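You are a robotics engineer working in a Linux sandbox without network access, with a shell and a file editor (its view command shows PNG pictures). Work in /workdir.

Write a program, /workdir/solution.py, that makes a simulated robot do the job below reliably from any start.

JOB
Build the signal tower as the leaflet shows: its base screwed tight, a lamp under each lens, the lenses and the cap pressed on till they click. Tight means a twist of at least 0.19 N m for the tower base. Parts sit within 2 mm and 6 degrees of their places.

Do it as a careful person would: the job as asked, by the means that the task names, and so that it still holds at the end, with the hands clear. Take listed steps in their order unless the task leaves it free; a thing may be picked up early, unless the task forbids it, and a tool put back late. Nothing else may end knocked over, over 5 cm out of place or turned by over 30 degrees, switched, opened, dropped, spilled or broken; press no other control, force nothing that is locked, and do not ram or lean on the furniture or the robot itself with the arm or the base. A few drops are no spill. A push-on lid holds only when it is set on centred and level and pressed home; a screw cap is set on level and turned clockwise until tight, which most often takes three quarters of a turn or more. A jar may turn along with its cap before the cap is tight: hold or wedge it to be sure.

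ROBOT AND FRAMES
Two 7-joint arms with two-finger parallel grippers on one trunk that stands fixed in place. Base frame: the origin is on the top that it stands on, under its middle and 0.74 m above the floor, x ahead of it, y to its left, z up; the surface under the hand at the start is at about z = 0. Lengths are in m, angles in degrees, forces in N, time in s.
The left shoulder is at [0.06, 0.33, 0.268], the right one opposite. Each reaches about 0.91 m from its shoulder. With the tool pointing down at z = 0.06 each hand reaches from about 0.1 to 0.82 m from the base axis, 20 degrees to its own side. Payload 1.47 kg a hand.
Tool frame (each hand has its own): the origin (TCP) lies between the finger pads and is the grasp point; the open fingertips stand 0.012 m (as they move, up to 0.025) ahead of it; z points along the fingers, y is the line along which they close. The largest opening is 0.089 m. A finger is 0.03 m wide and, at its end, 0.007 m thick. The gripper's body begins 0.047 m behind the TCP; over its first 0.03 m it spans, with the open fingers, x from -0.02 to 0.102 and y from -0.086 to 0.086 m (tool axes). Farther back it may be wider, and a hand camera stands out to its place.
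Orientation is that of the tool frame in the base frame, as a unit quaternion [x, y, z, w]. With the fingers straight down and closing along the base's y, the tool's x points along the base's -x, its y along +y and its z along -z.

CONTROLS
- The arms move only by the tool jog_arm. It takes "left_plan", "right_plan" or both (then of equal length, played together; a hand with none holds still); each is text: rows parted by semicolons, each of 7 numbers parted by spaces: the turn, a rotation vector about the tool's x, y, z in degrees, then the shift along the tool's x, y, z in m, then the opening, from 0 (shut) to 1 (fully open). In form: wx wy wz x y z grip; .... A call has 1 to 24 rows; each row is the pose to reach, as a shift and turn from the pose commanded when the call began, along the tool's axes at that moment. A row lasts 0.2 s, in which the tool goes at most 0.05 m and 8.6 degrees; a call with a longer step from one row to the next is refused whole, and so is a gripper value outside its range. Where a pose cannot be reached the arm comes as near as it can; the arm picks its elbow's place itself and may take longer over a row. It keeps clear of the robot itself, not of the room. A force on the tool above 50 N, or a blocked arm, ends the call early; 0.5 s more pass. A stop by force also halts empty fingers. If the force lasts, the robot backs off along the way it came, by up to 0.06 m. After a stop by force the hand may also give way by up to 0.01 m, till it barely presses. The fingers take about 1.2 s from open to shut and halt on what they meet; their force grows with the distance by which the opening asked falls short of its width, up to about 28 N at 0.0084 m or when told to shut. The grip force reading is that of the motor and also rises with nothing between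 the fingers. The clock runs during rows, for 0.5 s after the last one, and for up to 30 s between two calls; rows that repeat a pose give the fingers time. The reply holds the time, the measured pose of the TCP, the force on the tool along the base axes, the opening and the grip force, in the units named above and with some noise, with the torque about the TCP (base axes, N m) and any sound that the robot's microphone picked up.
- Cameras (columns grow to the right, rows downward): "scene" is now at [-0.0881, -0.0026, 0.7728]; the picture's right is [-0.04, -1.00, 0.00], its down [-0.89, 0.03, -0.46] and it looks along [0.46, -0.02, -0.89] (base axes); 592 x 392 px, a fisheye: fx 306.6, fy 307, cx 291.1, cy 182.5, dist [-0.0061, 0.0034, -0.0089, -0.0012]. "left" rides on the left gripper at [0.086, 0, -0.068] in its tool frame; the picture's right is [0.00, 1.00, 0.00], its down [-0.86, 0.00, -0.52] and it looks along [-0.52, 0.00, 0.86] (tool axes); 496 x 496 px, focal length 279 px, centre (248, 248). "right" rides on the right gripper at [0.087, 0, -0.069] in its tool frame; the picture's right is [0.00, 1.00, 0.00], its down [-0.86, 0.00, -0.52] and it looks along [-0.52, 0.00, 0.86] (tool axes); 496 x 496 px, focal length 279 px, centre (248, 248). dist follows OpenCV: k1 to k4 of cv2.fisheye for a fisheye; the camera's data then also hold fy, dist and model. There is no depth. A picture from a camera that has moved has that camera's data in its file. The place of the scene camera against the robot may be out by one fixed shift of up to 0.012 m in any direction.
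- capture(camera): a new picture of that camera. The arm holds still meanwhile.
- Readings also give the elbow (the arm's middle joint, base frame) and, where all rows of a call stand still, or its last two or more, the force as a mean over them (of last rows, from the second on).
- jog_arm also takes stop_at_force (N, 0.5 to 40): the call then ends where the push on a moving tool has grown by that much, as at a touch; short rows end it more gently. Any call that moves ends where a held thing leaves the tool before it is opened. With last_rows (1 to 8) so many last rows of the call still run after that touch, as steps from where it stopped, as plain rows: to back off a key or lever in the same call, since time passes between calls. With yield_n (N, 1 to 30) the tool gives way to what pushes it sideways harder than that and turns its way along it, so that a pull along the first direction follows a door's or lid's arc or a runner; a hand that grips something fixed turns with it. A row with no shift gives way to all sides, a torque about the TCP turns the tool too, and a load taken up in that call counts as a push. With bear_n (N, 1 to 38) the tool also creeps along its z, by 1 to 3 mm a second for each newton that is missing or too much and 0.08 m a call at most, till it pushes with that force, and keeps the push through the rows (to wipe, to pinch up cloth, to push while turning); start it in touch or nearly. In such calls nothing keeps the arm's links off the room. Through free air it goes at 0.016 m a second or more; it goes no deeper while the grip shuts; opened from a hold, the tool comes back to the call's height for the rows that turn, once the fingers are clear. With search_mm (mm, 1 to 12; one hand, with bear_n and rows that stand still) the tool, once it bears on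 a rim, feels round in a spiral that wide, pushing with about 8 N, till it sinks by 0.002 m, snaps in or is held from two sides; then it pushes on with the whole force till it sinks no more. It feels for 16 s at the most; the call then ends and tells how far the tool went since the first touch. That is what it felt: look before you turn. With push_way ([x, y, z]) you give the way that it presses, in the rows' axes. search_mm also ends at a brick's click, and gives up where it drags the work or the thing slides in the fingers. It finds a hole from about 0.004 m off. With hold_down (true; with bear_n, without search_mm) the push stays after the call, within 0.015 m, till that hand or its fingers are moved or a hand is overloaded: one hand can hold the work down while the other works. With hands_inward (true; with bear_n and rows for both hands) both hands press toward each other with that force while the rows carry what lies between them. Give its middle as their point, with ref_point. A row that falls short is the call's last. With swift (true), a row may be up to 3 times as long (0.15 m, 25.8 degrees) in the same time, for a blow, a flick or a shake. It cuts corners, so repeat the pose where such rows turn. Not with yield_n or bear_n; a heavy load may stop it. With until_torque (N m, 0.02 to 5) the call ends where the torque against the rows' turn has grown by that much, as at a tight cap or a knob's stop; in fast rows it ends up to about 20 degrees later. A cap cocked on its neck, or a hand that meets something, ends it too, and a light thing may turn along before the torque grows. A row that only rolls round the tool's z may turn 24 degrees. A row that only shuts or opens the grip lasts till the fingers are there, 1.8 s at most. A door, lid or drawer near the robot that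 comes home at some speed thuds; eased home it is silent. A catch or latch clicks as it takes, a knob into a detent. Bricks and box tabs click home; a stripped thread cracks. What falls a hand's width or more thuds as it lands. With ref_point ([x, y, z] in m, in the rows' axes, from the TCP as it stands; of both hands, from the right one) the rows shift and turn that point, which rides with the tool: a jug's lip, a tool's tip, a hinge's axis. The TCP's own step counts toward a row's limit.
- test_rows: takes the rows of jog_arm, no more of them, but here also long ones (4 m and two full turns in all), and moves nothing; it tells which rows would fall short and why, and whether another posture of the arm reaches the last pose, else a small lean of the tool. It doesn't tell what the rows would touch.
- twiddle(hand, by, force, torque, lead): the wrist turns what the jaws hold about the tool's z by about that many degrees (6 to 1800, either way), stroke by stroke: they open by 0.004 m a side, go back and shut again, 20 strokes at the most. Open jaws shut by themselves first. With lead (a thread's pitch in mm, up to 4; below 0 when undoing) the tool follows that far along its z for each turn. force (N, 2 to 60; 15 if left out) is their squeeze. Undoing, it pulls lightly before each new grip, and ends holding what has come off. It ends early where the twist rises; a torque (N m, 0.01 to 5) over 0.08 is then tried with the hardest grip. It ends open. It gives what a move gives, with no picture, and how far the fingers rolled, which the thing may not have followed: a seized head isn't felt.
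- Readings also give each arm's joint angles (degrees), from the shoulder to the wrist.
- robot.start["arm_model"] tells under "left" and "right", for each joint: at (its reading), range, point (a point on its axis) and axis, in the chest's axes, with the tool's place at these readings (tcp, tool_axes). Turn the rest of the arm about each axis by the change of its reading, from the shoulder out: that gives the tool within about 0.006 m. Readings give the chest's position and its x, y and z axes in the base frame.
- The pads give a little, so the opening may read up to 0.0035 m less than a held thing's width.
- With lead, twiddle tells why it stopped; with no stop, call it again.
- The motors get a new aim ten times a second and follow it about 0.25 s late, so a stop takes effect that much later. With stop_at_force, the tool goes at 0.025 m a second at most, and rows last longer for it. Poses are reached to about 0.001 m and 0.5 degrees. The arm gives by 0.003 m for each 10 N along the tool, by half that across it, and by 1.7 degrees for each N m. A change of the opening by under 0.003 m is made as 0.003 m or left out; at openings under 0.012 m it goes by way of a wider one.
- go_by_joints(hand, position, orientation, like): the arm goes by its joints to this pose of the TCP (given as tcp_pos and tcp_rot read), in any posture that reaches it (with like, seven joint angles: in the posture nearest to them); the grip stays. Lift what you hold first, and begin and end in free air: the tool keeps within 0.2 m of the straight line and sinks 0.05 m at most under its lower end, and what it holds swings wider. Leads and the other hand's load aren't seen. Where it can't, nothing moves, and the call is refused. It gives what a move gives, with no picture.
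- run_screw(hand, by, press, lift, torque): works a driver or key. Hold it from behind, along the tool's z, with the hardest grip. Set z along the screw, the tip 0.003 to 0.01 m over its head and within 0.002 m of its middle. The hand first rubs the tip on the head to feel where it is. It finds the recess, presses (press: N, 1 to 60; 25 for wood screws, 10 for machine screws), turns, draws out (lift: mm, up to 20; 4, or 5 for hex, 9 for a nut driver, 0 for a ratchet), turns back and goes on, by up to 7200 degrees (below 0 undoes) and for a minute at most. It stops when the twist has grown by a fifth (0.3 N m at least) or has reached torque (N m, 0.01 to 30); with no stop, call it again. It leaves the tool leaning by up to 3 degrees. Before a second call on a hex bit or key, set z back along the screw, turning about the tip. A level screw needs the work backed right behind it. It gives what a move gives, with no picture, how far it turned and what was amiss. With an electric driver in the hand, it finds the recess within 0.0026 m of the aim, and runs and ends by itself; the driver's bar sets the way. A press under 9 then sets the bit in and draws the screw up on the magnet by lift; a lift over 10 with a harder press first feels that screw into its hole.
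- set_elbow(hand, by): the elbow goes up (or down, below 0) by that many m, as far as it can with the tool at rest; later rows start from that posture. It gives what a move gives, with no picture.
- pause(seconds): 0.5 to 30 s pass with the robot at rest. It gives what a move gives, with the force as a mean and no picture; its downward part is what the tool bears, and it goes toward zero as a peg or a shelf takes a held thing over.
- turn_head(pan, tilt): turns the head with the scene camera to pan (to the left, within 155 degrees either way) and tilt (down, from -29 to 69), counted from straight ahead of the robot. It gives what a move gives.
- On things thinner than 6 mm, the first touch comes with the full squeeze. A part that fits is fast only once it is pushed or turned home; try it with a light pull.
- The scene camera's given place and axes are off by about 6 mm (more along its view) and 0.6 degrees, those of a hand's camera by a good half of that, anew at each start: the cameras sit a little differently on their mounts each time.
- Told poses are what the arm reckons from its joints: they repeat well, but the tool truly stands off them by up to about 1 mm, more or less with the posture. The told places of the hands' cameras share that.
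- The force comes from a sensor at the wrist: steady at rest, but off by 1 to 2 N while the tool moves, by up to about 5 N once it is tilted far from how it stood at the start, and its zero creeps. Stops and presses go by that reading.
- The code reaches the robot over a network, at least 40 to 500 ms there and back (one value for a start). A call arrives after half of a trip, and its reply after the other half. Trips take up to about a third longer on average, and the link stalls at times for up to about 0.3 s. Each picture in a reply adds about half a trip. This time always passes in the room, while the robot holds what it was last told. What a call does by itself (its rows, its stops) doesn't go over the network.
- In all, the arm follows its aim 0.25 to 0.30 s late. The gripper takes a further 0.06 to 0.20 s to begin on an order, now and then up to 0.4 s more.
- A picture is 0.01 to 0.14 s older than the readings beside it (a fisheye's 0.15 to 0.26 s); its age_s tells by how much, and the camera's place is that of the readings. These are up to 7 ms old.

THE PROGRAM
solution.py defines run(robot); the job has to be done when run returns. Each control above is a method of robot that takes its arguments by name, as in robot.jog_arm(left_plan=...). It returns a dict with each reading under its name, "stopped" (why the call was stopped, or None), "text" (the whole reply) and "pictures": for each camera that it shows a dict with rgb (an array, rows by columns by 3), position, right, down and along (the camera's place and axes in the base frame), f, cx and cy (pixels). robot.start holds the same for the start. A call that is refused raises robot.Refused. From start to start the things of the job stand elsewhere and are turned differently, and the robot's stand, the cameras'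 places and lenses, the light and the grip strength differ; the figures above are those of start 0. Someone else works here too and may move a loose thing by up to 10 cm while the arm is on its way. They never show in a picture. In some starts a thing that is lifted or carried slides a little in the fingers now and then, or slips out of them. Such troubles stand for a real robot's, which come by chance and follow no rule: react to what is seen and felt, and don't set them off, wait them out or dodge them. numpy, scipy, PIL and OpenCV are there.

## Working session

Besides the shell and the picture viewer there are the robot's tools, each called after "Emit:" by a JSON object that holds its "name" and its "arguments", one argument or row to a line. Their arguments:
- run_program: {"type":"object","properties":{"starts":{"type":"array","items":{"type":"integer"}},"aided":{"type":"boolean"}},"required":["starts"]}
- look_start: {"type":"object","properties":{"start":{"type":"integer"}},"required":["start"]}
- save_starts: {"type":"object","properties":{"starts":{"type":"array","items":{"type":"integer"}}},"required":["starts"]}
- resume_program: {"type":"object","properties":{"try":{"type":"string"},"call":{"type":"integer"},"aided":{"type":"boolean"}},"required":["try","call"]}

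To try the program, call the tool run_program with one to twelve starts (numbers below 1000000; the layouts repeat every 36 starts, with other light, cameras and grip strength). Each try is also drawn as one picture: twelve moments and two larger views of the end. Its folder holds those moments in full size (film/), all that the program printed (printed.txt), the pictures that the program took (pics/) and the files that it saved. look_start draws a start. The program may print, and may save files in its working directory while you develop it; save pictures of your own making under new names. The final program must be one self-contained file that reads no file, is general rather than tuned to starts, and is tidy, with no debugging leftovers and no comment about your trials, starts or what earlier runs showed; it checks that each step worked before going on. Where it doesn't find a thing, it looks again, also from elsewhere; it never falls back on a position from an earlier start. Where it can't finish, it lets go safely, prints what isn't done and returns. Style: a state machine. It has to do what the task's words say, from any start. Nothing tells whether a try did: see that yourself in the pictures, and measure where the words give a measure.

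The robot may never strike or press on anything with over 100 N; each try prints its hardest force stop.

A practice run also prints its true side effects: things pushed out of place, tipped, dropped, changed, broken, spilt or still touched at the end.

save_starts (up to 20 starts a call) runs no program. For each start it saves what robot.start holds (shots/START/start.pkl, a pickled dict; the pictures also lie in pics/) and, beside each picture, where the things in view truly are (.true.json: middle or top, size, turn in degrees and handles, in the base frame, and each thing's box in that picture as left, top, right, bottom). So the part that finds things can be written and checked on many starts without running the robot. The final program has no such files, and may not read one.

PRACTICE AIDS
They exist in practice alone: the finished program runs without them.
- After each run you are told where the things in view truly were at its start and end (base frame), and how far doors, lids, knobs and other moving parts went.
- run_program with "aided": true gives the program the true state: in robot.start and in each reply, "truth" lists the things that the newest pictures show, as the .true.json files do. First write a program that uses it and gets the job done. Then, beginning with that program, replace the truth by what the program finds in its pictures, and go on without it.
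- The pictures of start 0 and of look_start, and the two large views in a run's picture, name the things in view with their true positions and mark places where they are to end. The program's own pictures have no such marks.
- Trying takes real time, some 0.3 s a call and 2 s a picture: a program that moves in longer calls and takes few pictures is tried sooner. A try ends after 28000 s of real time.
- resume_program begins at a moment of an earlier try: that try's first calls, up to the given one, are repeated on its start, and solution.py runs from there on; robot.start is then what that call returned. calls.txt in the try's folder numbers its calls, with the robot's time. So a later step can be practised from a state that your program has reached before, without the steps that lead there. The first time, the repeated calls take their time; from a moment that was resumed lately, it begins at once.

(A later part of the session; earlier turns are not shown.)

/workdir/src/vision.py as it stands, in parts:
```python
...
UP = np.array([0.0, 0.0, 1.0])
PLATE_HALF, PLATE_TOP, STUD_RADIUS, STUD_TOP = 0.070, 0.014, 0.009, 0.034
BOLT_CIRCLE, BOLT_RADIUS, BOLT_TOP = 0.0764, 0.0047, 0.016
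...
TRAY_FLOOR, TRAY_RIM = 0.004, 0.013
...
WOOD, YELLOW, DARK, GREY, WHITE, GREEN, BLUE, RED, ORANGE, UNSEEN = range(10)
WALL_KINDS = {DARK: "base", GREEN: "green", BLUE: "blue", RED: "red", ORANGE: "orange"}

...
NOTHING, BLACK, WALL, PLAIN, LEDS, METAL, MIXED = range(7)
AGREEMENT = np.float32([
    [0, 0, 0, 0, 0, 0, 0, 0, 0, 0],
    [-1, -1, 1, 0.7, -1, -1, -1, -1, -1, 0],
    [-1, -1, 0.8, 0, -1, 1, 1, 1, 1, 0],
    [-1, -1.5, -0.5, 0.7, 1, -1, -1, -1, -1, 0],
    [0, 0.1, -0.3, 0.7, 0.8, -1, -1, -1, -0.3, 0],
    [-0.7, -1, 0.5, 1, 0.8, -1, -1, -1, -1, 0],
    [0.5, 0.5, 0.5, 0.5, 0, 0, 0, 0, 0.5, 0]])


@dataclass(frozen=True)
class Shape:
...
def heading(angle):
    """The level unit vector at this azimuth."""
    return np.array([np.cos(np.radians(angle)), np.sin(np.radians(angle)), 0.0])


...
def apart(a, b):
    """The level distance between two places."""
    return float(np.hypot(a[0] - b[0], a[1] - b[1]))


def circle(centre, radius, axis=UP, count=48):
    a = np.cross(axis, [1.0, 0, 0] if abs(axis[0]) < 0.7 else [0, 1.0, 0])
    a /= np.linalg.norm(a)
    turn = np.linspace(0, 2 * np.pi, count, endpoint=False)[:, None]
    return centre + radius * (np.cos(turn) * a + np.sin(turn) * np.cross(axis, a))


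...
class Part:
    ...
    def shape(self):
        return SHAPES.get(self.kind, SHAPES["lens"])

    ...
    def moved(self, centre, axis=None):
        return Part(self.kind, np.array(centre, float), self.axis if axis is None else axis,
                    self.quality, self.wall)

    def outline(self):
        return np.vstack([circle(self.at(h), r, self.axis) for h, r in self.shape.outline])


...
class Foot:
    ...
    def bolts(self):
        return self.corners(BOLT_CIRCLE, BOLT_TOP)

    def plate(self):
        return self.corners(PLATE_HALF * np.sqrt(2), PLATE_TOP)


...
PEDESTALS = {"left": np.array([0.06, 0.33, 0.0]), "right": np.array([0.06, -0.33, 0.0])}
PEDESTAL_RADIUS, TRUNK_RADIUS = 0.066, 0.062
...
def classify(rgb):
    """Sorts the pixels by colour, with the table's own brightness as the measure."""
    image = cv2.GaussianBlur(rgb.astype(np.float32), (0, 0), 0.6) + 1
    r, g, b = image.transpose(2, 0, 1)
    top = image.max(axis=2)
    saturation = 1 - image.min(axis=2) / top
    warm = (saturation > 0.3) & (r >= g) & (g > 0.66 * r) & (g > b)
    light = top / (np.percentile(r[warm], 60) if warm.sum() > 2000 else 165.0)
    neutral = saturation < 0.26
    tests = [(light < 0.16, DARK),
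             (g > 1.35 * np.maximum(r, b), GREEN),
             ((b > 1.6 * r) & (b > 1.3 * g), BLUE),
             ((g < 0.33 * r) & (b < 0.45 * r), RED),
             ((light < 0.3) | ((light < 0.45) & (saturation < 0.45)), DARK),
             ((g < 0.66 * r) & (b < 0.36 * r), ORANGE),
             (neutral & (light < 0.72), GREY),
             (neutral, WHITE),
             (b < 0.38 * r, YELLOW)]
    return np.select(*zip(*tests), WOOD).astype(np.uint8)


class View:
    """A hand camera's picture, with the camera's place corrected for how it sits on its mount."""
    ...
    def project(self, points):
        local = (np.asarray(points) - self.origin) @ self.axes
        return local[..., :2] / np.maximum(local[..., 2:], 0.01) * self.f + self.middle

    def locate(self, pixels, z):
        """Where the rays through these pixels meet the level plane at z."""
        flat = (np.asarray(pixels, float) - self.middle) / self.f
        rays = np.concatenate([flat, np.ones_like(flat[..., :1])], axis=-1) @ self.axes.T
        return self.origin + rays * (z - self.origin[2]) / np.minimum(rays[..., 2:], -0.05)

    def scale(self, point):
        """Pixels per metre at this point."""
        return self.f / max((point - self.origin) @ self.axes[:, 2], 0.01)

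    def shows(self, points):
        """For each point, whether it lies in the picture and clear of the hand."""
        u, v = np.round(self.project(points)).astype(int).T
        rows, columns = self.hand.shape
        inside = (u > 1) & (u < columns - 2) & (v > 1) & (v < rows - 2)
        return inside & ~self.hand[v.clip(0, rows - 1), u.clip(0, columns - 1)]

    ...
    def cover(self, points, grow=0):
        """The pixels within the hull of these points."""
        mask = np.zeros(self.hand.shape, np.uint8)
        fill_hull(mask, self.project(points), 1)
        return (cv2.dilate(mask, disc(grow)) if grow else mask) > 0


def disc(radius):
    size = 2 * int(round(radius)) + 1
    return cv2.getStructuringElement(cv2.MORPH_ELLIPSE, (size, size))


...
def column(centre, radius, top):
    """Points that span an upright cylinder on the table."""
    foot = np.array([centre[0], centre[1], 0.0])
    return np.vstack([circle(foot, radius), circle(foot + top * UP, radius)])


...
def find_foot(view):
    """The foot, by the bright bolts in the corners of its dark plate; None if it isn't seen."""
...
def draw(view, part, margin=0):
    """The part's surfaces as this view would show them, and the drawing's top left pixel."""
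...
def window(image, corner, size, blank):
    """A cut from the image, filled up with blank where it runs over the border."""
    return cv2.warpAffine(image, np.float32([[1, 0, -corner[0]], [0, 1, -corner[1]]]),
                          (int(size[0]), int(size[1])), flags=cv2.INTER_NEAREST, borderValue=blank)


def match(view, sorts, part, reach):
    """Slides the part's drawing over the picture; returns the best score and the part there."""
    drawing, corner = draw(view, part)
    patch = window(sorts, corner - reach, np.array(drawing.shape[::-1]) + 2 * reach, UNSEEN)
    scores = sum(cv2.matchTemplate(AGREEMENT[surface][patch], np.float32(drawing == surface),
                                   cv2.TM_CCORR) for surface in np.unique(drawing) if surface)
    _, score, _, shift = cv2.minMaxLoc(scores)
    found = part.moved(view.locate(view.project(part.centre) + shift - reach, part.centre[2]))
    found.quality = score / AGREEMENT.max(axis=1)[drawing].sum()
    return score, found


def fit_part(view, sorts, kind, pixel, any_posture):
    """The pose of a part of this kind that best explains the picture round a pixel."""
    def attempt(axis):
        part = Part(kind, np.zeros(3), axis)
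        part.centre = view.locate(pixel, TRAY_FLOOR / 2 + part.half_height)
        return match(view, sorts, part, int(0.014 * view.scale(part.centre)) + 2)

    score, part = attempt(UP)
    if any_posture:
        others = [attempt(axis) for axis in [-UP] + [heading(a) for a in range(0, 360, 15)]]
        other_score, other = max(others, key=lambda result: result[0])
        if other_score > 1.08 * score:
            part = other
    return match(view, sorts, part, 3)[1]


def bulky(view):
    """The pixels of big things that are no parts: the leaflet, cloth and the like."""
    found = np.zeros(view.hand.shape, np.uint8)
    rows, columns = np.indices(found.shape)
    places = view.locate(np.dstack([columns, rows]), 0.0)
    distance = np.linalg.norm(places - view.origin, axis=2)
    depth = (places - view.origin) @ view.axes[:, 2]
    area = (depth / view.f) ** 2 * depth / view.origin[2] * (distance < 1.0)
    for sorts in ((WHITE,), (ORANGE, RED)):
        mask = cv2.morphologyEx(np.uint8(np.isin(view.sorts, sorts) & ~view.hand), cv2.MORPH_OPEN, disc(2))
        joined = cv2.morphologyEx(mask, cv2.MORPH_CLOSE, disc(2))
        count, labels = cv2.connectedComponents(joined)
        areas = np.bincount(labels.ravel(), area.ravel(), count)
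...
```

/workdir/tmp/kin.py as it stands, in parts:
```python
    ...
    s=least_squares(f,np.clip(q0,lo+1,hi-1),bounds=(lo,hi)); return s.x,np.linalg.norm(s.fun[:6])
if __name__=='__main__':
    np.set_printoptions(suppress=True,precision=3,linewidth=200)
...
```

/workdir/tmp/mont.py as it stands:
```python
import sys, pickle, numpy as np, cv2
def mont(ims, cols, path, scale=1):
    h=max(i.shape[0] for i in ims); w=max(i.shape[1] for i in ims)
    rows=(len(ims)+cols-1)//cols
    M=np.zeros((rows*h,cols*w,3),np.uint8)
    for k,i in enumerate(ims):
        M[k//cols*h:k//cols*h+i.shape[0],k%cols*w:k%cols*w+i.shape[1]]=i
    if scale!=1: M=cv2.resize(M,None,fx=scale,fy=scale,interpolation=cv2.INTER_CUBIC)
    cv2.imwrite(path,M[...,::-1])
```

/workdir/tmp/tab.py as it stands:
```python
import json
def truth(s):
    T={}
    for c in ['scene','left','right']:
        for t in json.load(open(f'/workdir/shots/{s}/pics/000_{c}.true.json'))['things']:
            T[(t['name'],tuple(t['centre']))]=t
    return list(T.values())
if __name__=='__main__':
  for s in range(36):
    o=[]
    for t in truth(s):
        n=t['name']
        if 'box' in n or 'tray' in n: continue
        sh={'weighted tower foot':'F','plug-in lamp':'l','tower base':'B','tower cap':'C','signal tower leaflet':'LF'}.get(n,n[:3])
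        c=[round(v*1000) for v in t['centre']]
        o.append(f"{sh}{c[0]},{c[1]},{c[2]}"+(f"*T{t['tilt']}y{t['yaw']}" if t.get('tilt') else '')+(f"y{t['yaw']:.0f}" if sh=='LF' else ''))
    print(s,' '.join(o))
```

View /workdir/tmp/a.png

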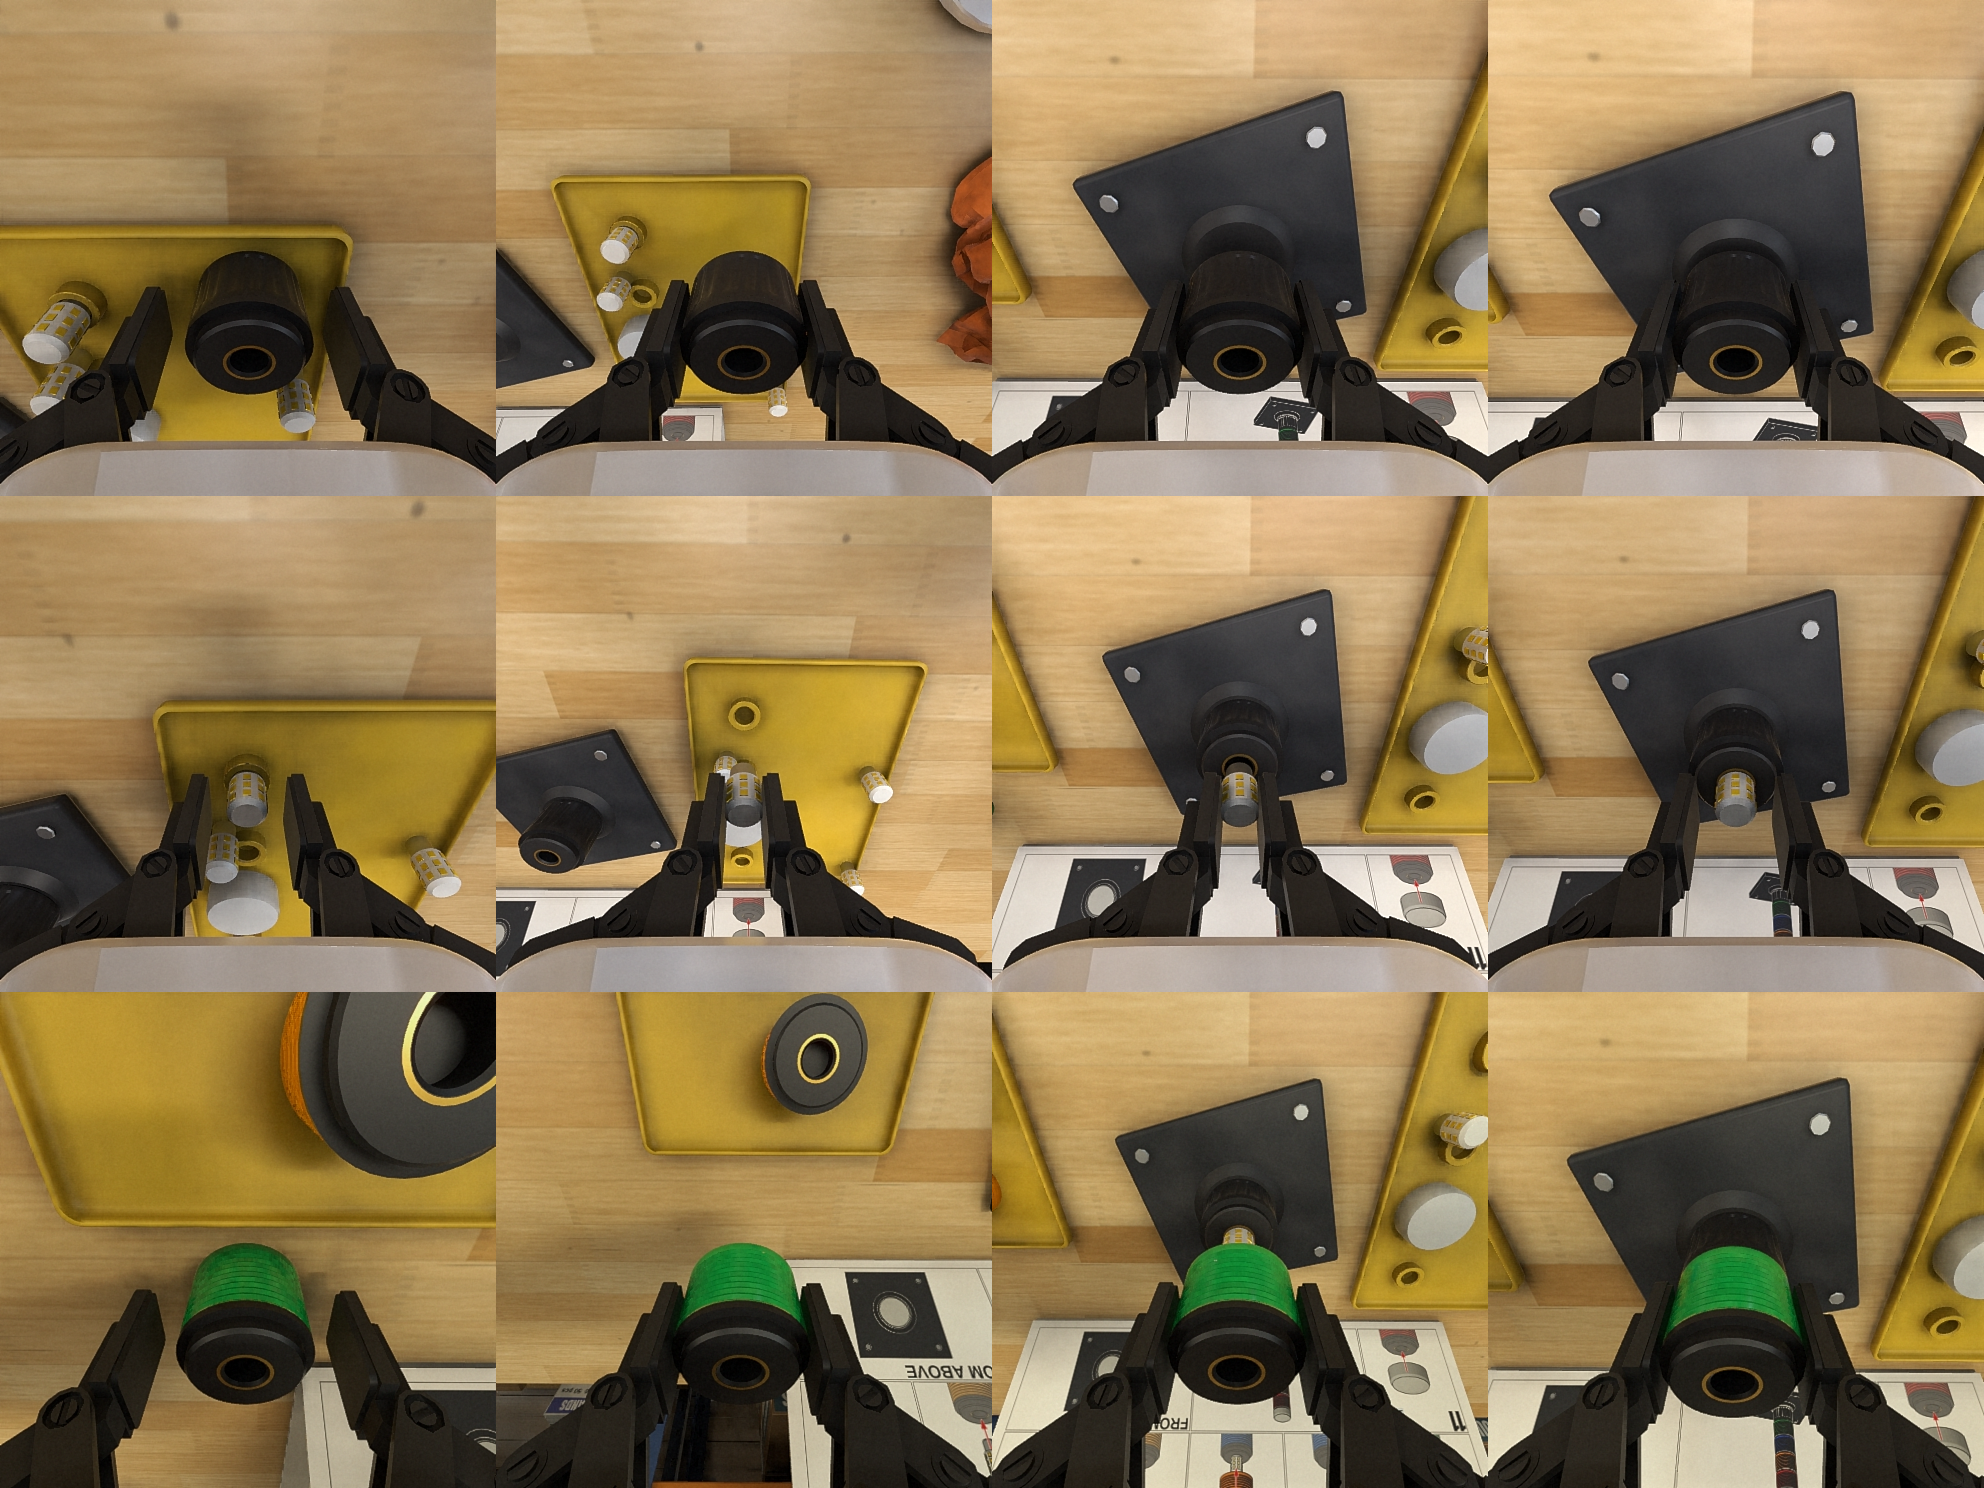

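```bash
cd /workdir
cat > tmp/data.py <<'E'
import sys,pickle,glob,json; sys.path.insert(0,'/workdir/src'); sys.path.insert(0,'/workdir/tmp')
from vision import *
from tab import truth
KN={'plug-in lamp':'lamp','tower cap':'cap','tower base':'base','green lens':'green','blue lens':'blue','red lens':'red','orange lens':'orange'}
def dataset(which='rs'):
    if 'r' in which:
      for s in (2,4,8,22,29):
        T=pickle.load(open(f'/workdir/runs/012_start{s}/truth.pkl','rb'))
        for fn in sorted(glob.glob(f'/workdir/runs/012_start{s}/d_*.pkl')):
            yield f'r{s}{fn.split("/d_")[1][:-4]}',View(pickle.load(open(fn,'rb'))['pic'],np.zeros(6),0.089),T
    if 's' in which:
      for s in range(36):
        st=pickle.load(open(f'/workdir/shots/{s}/start.pkl','rb'))
        for h in('left','right'):
            yield f's{s}{h}',View(st['pictures'][h],np.zeros(6),0.089),truth(s)
def tpart(t):
    ax=UP
    if t.get('tilt',0)>10: ax=heading(90)
    return Part(KN[t['name']],np.array(t['centre']),ax)
E
cat > tmp/learn.py <<'E'
from data import *
np.set_printoptions(suppress=True,precision=2,linewidth=220)
H={}
for tag,v,T in dataset():
    for t in T:
        if t['name'] not in KN: continue
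        p=tpart(t)
        if not v.shows(p.outline()).all() or np.linalg.norm(p.centre-v.origin)>1.6*v.origin[2]: continue
        c=[match(v,v.sorts,p.moved(p.centre,a),int(0.01*v.scale(p.centre))) for a in ([UP] if p.upright else [heading(a) for a in range(0,360,10)])]
        p=max(c,key=lambda r:r[0])[1]
        d,c=draw(v,p,6); w=window(v.sorts,c,d.shape[::-1],UNSEEN)
        for s in np.unique(d):
            k=(p.kind if p.family!='socket' or s==WALL else 'sock')+('L' if p.lying else ''),int(s)
            h=np.bincount(w[d==s],minlength=10); H.setdefault(k,[]).append(h/h.sum())
print('WOOD, YELLOW, DARK, GREY, WHITE, GREEN, BLUE, RED, ORANGE; NOTHING, BLACK, WALL, PLAIN, LEDS, METAL, MIXED')
for k in sorted(H): print(k,len(H[k]),np.mean(H[k],0)[:9], 'p90 wood',np.percentile(np.array(H[k])[:,0],90).round(2))
E
cd tmp && time python3 learn.py
```

```text
WOOD, YELLOW, DARK, GREY, WHITE, GREEN, BLUE, RED, ORANGE; NOTHING, BLACK, WALL, PLAIN, LEDS, METAL, MIXED
('base', 2) 22 [0.45 0.21 0.33 0.01 0.   0.   0.   0.   0.  ] p90 wood 0.8
('blue', 2) 24 [0.16 0.   0.07 0.07 0.   0.   0.7  0.   0.  ] p90 wood 0.31
('cap', 0) 59 [0.21 0.79 0.   0.   0.   0.   0.   0.   0.  ] p90 wood 0.53
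('cap', 3) 59 [0.08 0.   0.   0.02 0.9  0.   0.   0.   0.  ] p90 wood 0.12
('cap', 5) 56 [0.78 0.09 0.01 0.06 0.07 0.   0.   0.   0.  ] p90 wood 1.0
('green', 2) 42 [0.13 0.03 0.03 0.   0.   0.81 0.   0.   0.  ] p90 wood 0.19
('lamp', 0) 200 [0.34 0.65 0.   0.   0.   0.   0.   0.   0.  ] p90 wood 1.0
('lamp', 3) 200 [0.14 0.   0.   0.   0.86 0.   0.   0.   0.  ] p90 wood 0.25
('lamp', 4) 199 [0.76 0.21 0.   0.   0.03 0.   0.   0.   0.  ] p90 wood 0.99
('lamp', 5) 97 [0.33 0.65 0.01 0.   0.   0.   0.   0.   0.01] p90 wood 1.0
('lampL', 0) 19 [0.99 0.   0.   0.   0.   0.   0.   0.   0.  ] p90 wood 1.0
('lampL', 3) 19 [0.54 0.   0.   0.02 0.44 0.   0.   0.   0.  ] p90 wood 0.79
('lampL', 4) 19 [0.48 0.03 0.   0.01 0.48 0.   0.   0.   0.  ] p90 wood 0.64
('lampL', 5) 19 [0.24 0.   0.01 0.26 0.49 0.   0.   0.   0.  ] p90 wood 0.43
('orange', 2) 43 [0.05 0.07 0.02 0.   0.   0.   0.   0.   0.86] p90 wood 0.05
('red', 2) 28 [0.03 0.03 0.   0.   0.   0.   0.   0.67 0.27] p90 wood 0.05
('sock', 0) 166 [0.46 0.51 0.   0.   0.   0.   0.   0.   0.01] p90 wood 0.99
('sock', 1) 166 [0.11 0.02 0.8  0.04 0.   0.   0.   0.   0.02] p90 wood 0.17
('sock', 6) 166 [0.35 0.02 0.62 0.   0.01 0.   0.   0.   0.  ] p90 wood 0.52
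real	0m10.367s
user	0m9.910s
sys	0m0.303s
```

```bash
cd /workdir && python3 - <<'E'
import re
s=open('src/vision.py').read()
a=s.index('AGREEMENT = np.float32([');b=s.index('@dataclass(frozen=True)')
s=s[:a]+'''AGREEMENT = np.float32([
    [0, 0, 0, 0, 0, 0, 0, 0, 0, 0],
    [-0.8, -1.2, 1, 0.8, -0.5, -0.5, -0.5, -0.5, -0.5, 0],
    [-0.2, -0.2, 0.6, 0.3, -1, 1, 1, 1, 1, 0],
    [-0.7, -2, -0.5, 0.7, 1, -1, -1, -1, -1, 0],
    [0, -0.1, -0.3, 0.4, 0.6, -1, -1, -1, -0.3, 0],
    [-0.1, -0.1, 0.3, 0.9, 0.6, -1, -1, -1, -0.3, 0],
    [0.8, 0.8, 0.6, 0.6, 0.3, -0.5, -0.5, -0.5, 0.3, 0]])


'''+s[b:]
s=s.replace("((g < 0.33 * r) & (b < 0.45 * r), RED)","((g < 0.36 * r) & (b < 0.45 * r), RED)")
s=s.replace("(b < 0.38 * r, YELLOW)]","(b < 0.35 * r, YELLOW)]")
a=s.index('def match(view');
s=s[:a]+'''def match(view, sorts, part, reach):
    """Slides the part's drawing over the picture; returns the part where it agrees best.

    Its quality is the agreeing area, with that of its own end face as 1.
    """
    drawing, corner = draw(view, part)
    patch = window(sorts, corner - reach, np.array(drawing.shape[::-1]) + 2 * reach, UNSEEN)
    scores = sum(cv2.matchTemplate(AGREEMENT[surface][patch], np.float32(drawing == surface),
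                                   cv2.TM_CCORR) for surface in np.unique(drawing) if surface)
    _, score, _, shift = cv2.minMaxLoc(scores)
    found = part.moved(view.locate(view.project(part.centre) + shift - reach, part.centre[2]))
    found.quality = score / (np.pi * (part.shape.radius * view.scale(found.centre)) ** 2)
    return found


def fit_part(view, sorts, kind, pixel):
    """The pose of a part of this kind that best explains the picture round a pixel."""
    def attempt(axis):
        part = Part(kind, np.zeros(3), axis)
        part.centre = view.locate(pixel, TRAY_FLOOR / 2 + part.half_height)
        return match(view, sorts, part, int(0.018 * view.scale(part.centre)) + 2)

    upright = attempt(UP)
    other = max((attempt(axis) for axis in [-UP] + [heading(a) for a in range(0, 360, 20)]),
                key=lambda part: part.quality)
    return match(view, sorts, other if other.quality > upright.quality + 0.12 else upright, 3)


def stands_free(view, sorts, part):
    """Whether the part is seen whole, with mostly table or tray round it."""
    if view.shows(part.outline()).mean() < 0.9:
        return False
    size = view.scale(part.centre)
    halo = view.cover(part.outline(), 0.012 * size) & ~view.cover(part.outline(), 0.004 * size)
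    around = sorts[halo & (sorts != UNSEEN)]
    return len(around) > 0.3 * halo.sum() and np.isin(around, (WOOD, YELLOW)).mean() > 0.55


def find_parts(view, foot, tower_top):
    """All loose parts that the view shows, in whatever posture."""
    sorts = view.sorts.copy()
    rows, columns = np.indices(sorts.shape)
    places = view.locate(np.dstack([columns, rows]), 0.02)
    hidden = view.hand | (places[..., 0] > 0.62) | (np.abs(places[..., 1]) > 0.68)
    hidden |= np.linalg.norm(places - view.origin, axis=2) > 1.9 * view.origin[2]
    hidden |= view.cover(column((0, 0), TRUNK_RADIUS, 0.15), 2)
    for pedestal in PEDESTALS.values():
        hidden |= view.cover(column(pedestal, PEDESTAL_RADIUS, 0.15), 2)
    if foot:
        sorts[view.cover(foot.plate(), 3) & np.isin(sorts, (DARK, GREY))] = WOOD
        hidden |= view.cover(column(foot.centre, 0.027 if tower_top > STUD_TOP else 0.011, tower_top), 2)
        for bolt in foot.bolts():
            hidden |= view.cover(circle(bolt, BOLT_RADIUS), 2)
    sorts[hidden] = UNSEEN

    parts = []
    pixel_size = view.f / view.origin[2]
    searches = (("lens", (DARK, GREY, GREEN, BLUE, RED, ORANGE), 0.016),
                ("cap", (GREY, WHITE), 0.016), ("lamp", (GREY, WHITE), 0.006))
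    for kind, own, radius in searches:
        size = radius * pixel_size
        mask = np.float32(np.isin(sorts, own))
        share = cv2.GaussianBlur(mask, (0, 0), 0.6 * size) - cv2.GaussianBlur(mask, (0, 0), 2.5 * size)
        for _ in range(12):
            _, peak, _, pixel = cv2.minMaxLoc(share)
            if peak < 0.25:
                break
            cv2.circle(share, pixel, int(2 * size), 0, -1)
            part = fit_part(view, sorts, kind, pixel)
            if part.quality < 0.35 or not stands_free(view, sorts, part):
                continue
            if kind == "lens":
                drawing, corner = draw(view, part)
                wall = cv2.erode(np.uint8(drawing == WALL), disc(1), borderValue=0) > 0
                part.wall = np.bincount(window(sorts, corner, drawing.shape[::-1], UNSEEN)[wall],
                                        minlength=10).astype(float)
                part.kind = wall_kind(part.wall)
            parts.append(part)
            body = view.cover(part.outline(), 2)
            sorts[body] = UNSEEN
            share[body] = 0
    return parts


def wall_kind(wall):
    """Tells the base and the lenses apart by the pixels seen of their wall."""
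    sort = max(LENS_COLOURS, key=lambda s: wall[s])
    seen = wall[:UNSEEN].sum()
    if wall[sort] > max(15, 0.25 * seen):
        return LENS_COLOURS[sort]
    return "base" if seen > 80 else "lens"
'''
s=s.replace('WALL_KINDS = {DARK: "base", GREEN','LENS_COLOURS = {GREEN')
open('src/vision.py','w').write(s)
E
cat > tmp/tv.py <<'E'
import time
from data import *
from mont import mont
np.set_printoptions(suppress=True,precision=1,linewidth=220)
PAL=np.uint8([[150,120,80],[220,200,0],[0,0,0],[110,110,110],[255,255,255],[0,255,0],[0,0,255],[255,0,0],[255,128,0],[255,0,255]])
def overlay(v,parts,foot,cls=False):
    im=(PAL[v.sorts] if cls else v.rgb).copy()
    for p in parts:
        h=cv2.convexHull(v.project(p.outline()).astype(np.int32)); cv2.polylines(im,[h],True,(255,0,255),1)
        u=v.project(p.centre).astype(int); cv2.putText(im,f"{p.kind[:3]}{'' if p.upright else 'L' if p.lying else 'I'}{p.quality:.2f}",(u[0]+8,u[1]-8),0,0.4,(0,255,255),1)
    if foot: cv2.polylines(im,[v.project(foot.plate()).astype(np.int32)],True,(0,255,0),1)
    return im
Q={}
def score(v,parts,T,tag):
    out=[]; used=set()
    for t in T:
        if t['name'] not in KN: continue
        c=np.array(t['centre']); k=KN[t['name']]
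        m=sorted([p for p in parts if apart(p.centre,c)<0.016],key=lambda p:apart(p.centre,c))
        vis=v.shows(np.vstack([circle(c+[0,0,dz],t['size'][0]/2) for dz in(-t['size'][2]/2,t['size'][2]/2)])).all() and np.linalg.norm(c-v.origin)<1.6*v.origin[2]
        if not m:
            if vis: out.append(f'MISS {k}')
            continue
        p=m[0]; used.add(id(p)); Q.setdefault(k,[]).append(p.quality)
        if (p.kind!=k and (p.kind!='lens' or k in('cap','lamp'))) or p.upright!=(t['tilt']<10): out.append(f'WRONG {k}->{p.kind} {p.axis} q{p.quality:.2f} vis{vis}')
    out+=[f'FALSE {p.kind} {p.centre*1000} q{p.quality:.2f}' for p in parts if id(p) not in used]
    if out: print(tag,out)
    return out
if __name__=='__main__':
    ims=[]; t0=time.time(); n=0
    for tag,v,T in dataset(sys.argv[1]):
        if len(sys.argv)>2 and tag not in sys.argv[2:]: continue
        f=find_foot(v)
        ft=[t for t in T if 'foot' in t['name']]
        if f and ft and apart(f.centre,ft[0]['centre'])>0.015: print(tag,'BAD FOOT')
        if not f and ft: f=Foot(np.array(ft[0]['centre'])*[1,1,0],ft[0]['yaw'])
        P=find_parts(v,f,STUD_TOP); n+=1
        if score(v,P,T,tag): ims+=[overlay(v,P,f),overlay(v,P,f,1)]
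    print((time.time()-t0)/n,n,{k:(len(q),np.percentile(q,[0,10,50]).round(2).tolist()) for k,q in Q.items()})
    if ims: mont(ims[:12],4,'/workdir/tmp/a.png')
E
cd tmp; export OMP_NUM_THREADS=1; (python3 tv.py s > s.txt &) ; python3 tv.py r; sleep 5; cat s.txt
```

```text
r2left_f1 ['FALSE lamp [470.5  83.2  11. ] q1.91']
r2left_f3 ['FALSE cap [466.3 146.   12. ] q0.43']
r2left_p1 ['MISS lamp', 'FALSE cap [484.5 251.6  12. ] q0.45']
r2left_p3 ['FALSE lamp [470.4  64.   11. ] q1.94', 'FALSE lamp [469.3 127.3  11. ] q1.47']
r2left_p4 ['FALSE cap [482.7 256.7  12. ] q0.65']
r2left_s0 ['WRONG lamp->lamp [0. 0. 1.] q0.95 visTrue']
r2left_s1 ['FALSE orange [215.5 448.8  24. ] q1.39']
r2right_f1 ['FALSE lamp [456.4  -3.8  18. ] q1.76']
r2right_f2 ['FALSE lamp [464.6 124.7  11. ] q1.41']
r2right_f3 ['FALSE cap [461.2 -91.8  12. ] q0.36']
r2right_s0 ['FALSE cap [ 490.4 -109.2   12. ] q1.01', 'FALSE lamp [ 418.4 -563.5   11. ] q1.86']
r2right_s1 ['FALSE lamp [ 322.5 -553.1   11. ] q1.61']
r2right_s2 ['WRONG red->orange [0. 0. 1.] q0.79 visTrue']
r4left_f0 ['FALSE cap [474.  81.  12.] q0.46']
r4left_p3 ['FALSE lamp [467.4 222.4  18. ] q1.75', 'FALSE lamp [474.4 191.9  18. ] q1.10']
r4left_p5 ['FALSE lamp [474.2 132.8  11. ] q1.78', 'FALSE lamp [471.1  94.   11. ] q2.00', 'FALSE lamp [460.1 131.9  18. ] q0.39']
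r4left_s0 ['WRONG lamp->lamp [0. 0. 1.] q0.80 visTrue', 'FALSE orange [213.  407.2  24. ] q1.42']
r4left_s1 ['FALSE orange [219.6 405.   24. ] q1.35']
r4right_f1 ['FALSE cap [120.6  35.6  12. ] q0.44', 'FALSE lamp [162.5 -52.9  11. ] q1.17', 'FALSE lamp [136.4 -36.4  11. ] q1.35', 'FALSE lamp [117.7  -6.8  11. ] q1.22', 'FALSE lamp [138.6 -46.8  11. ] q0.57', 'FALSE lamp [103.6 -35.6  11. ] q0.57']
r4right_f2 ['FALSE lamp [185.7 107.3  11. ] q1.23', 'FALSE lamp [168.3  85.8  11. ] q0.44']
r4right_f3 ['FALSE lamp [125.9  61.3  11. ] q1.56', 'FALSE lamp [119.9  40.   18. ] q0.97']
r4right_s0 ['FALSE lamp [179.4 -80.9  18. ] q1.23']
r4right_s1 ['FALSE cap [ 218.1 -113.9   12. ] q0.94', 'FALSE lamp [ 243.7 -112.4   11. ] q0.68', 'FALSE lamp [ 197.2 -166.9   11. ] q1.09', 'FALSE lamp [187.7 -84.3  18. ] q1.98', 'FALSE lamp [ 192.3 -138.8   11. ] q0.71']
r4right_s2 ['FALSE lamp [180.6  74.   11. ] q0.67', 'FALSE lamp [  81.3 -119.7   11. ] q1.23', 'FALSE lamp [151.3  38.4  11. ] q0.66']
r8left_f0 ['MISS lamp', 'FALSE lamp [321.1 373.7  11. ] q0.64']
r8left_p0 ['FALSE cap [467.3 149.1  12. ] q0.35', 'FALSE lamp [477.5  99.8  11. ] q1.41', 'FALSE lamp [473.3 197.6  11. ] q1.23', 'FALSE lamp [473.1  61.5  11. ] q1.25', 'FALSE lamp [437.2  50.8  18. ] q0.61', 'FALSE lamp [437.3 120.   18. ] q0.47']
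r8left_p1 ['FALSE cap [472.8 197.1  12. ] q0.52', 'FALSE lamp [489.4 271.6  11. ] q1.63', 'FALSE lamp [485.6 248.8  11. ] q0.82']
r8left_p2 ['MISS lamp', 'FALSE lamp [351.5 427.8  11. ] q0.94', 'FALSE lamp [525.1 282.7  11. ] q1.78', 'FALSE lamp [247.7 424.7  18. ] q1.04']
r8left_p4 ['MISS lamp', 'FALSE lamp [363.2 413.3  11. ] q0.87']
r8left_p5 ['FALSE lamp [574.7 284.   18. ] q1.99', 'FALSE lamp [536.2 284.   11. ] q1.32', 'FALSE lamp [591.1 288.3  18. ] q0.60']
r8left_s0 ['MISS lamp', 'MISS lamp', 'FALSE lamp [351.2 429.6  11. ] q0.83', 'FALSE lamp [349.7 315.5  11. ] q0.61']
r8left_s2 ['MISS lamp', 'FALSE lamp [316.8 376.   11. ] q0.60']
r8right_f0 ['FALSE cap [469.   76.8  12. ] q0.51', 'FALSE cap [469.1 148.   12. ] q0.43', 'FALSE cap [466.6  22.1  12. ] q0.43']
r8right_f2 ['FALSE lamp [16.4 77.  11. ] q0.67']
r8right_s0 ['FALSE cap [ 399.8 -518.2   12. ] q0.79', 'FALSE lamp [ 374.4 -548.    18. ] q1.95']
r22left_f1 ['FALSE lamp [ 473.3 -194.8   11. ] q1.76']
r22left_p1 ['MISS lamp', 'WRONG cap->lamp [-0.2 -1.   0. ] q1.06 visFalse', 'FALSE cap [490.7 112.9  12. ] q0.82', 'FALSE cap [495.3 178.7  12. ] q0.68', 'FALSE lamp [439.6 192.6  11. ] q0.92', 'FALSE lamp [322.6 250.   18. ] q1.83', 'FALSE lamp [479.3 145.1  18. ] q0.62', 'FALSE lamp [324.  255.9  18. ] q0.36']
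r22left_s0 ['FALSE orange [203.4 406.4  24. ] q1.41']
r22left_s1 ['FALSE orange [210.3 404.7  24. ] q1.42']
r22left_s2 ['WRONG cap->lamp [-0.2 -1.   0. ] q1.79 visFalse']
r22right_f1 ['FALSE lamp [479.4 129.9  11. ] q1.74', 'FALSE lamp [470.3 148.6  11. ] q0.60']
r22right_f2 ['WRONG cap->lamp [ 0.2 -1.   0. ] q0.74 visFalse']
r22right_p0 ['WRONG green->base [0. 0. 1.] q1.12 visTrue']
r22right_p1 ['WRONG orange->base [0. 0. 1.] q1.12 visTrue', 'FALSE cap [ 467.7 -169.7   12. ] q0.38']
r22right_s1 ['WRONG red->orange [0. 0. 1.] q1.16 visTrue']
r22right_s2 ['MISS lamp']
r29left_p3 ['MISS base']
r29left_s0 ['FALSE orange [200.8 406.5  24. ] q1.44']
r29left_s1 ['FALSE orange [206.8 406.4  24. ] q1.41']
r29right_f1 ['FALSE cap [474.3 -59.5  12. ] q0.97']
r29right_f2 ['WRONG cap->lamp [-0.9 -0.3  0. ] q0.64 visFalse', 'FALSE lamp [362.7 229.3  11. ] q1.75']
r29right_p0 ['FALSE lamp [472.7 -98.5  11. ] q1.19']
0.8802699067375876 110 {'red': (18, [0.79, 0.88, 1.01]), 'lamp': (98, [0.45, 0.66, 0.97]), 'base': (19, [0.81, 0.82, 0.93]), 'cap': (29, [0.54, 0.73, 0.94]), 'green': (19, [0.83, 0.87, 1.02]), 'blue': (16, [0.86, 0.9, 1.0]), 'orange': (23, [0.7, 0.91, 1.06])}
s1left BAD FOOT
s2left ['WRONG base->lamp [-0.8  0.6  0. ] q0.77 visFalse']
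s4right ['MISS lamp', 'FALSE lamp [257.   64.6  18. ] q1.18', 'FALSE lamp [245.2  90.1  11. ] q0.43']
s9left ['FALSE orange [349.2 448.9  24. ] q1.79']
s10left ['FALSE lamp [624.9 363.3  11. ] q0.81', 'FALSE lamp [625.  330.5  11. ] q0.56']
s12left ['MISS lamp', 'WRONG base->lamp [-0.8 -0.6  0. ] q0.83 visFalse', 'FALSE lamp [447.9  80.   11. ] q1.02', 'FALSE lamp [230.7 168.4  11. ] q0.82', 'FALSE lamp [228.9 168.3  11. ] q0.42']
s12right ['FALSE cap [ 295.2 -200.1   12. ] q1.22', 'FALSE lamp [ 332.1 -214.9   11. ] q0.70', 'FALSE lamp [ 282.3 -174.2   18. ] q1.56']
s13left ['FALSE lamp [620.3 405.7  11. ] q0.76', 'FALSE lamp [620.6 290.   11. ] q0.79', 'FALSE lamp [620.4 361.4  11. ] q0.79', 'FALSE lamp [623.1 319.   11. ] q0.72']
s13right ['FALSE lamp [ 619.6 -395.2   11. ] q0.75', 'FALSE lamp [ 593.  -557.8   11. ] q2.02', 'FALSE lamp [ 575.7 -169.4   11. ] q1.76', 'FALSE lamp [ 512.1 -545.6   11. ] q1.27']
s16right ['FALSE lamp [ 299.3 -116.7   11. ] q1.24', 'FALSE lamp [ 296.5 -108.2   11. ] q0.49']
s20left ['FALSE orange [343.5 449.6  24. ] q1.80']
s25left ['FALSE lamp [620.9 427.7  11. ] q0.83', 'FALSE lamp [618.9 387.3  11. ] q0.90', 'FALSE lamp [620.7 346.7  11. ] q0.81']
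s35right ['MISS lamp', 'MISS lamp', 'MISS lamp', 'MISS red', 'FALSE lamp [372.  198.7  11. ] q0.64', 'FALSE lamp [412.7 191.8  11. ] q0.47']
1.153044707245297 72 {'lamp': (112, [0.56, 0.84, 1.08]), 'cap': (36, [0.92, 0.94, 1.04]), 'green': (26, [0.96, 0.98, 1.13]), 'orange': (27, [0.9, 0.92, 1.03]), 'base': (6, [0.77, 0.8, 0.96]), 'blue': (11, [0.98, 0.99, 1.14]), 'red': (10, [0.98, 1.01, 1.13])}
```

```bash
cd /workdir/tmp; export OMP_NUM_THREADS=1; python3 tv.py rs r4right_s1 r8left_s0 r22left_p1 r2left_s0 s35right s1left >/dev/null
```

```text
(no output)
```

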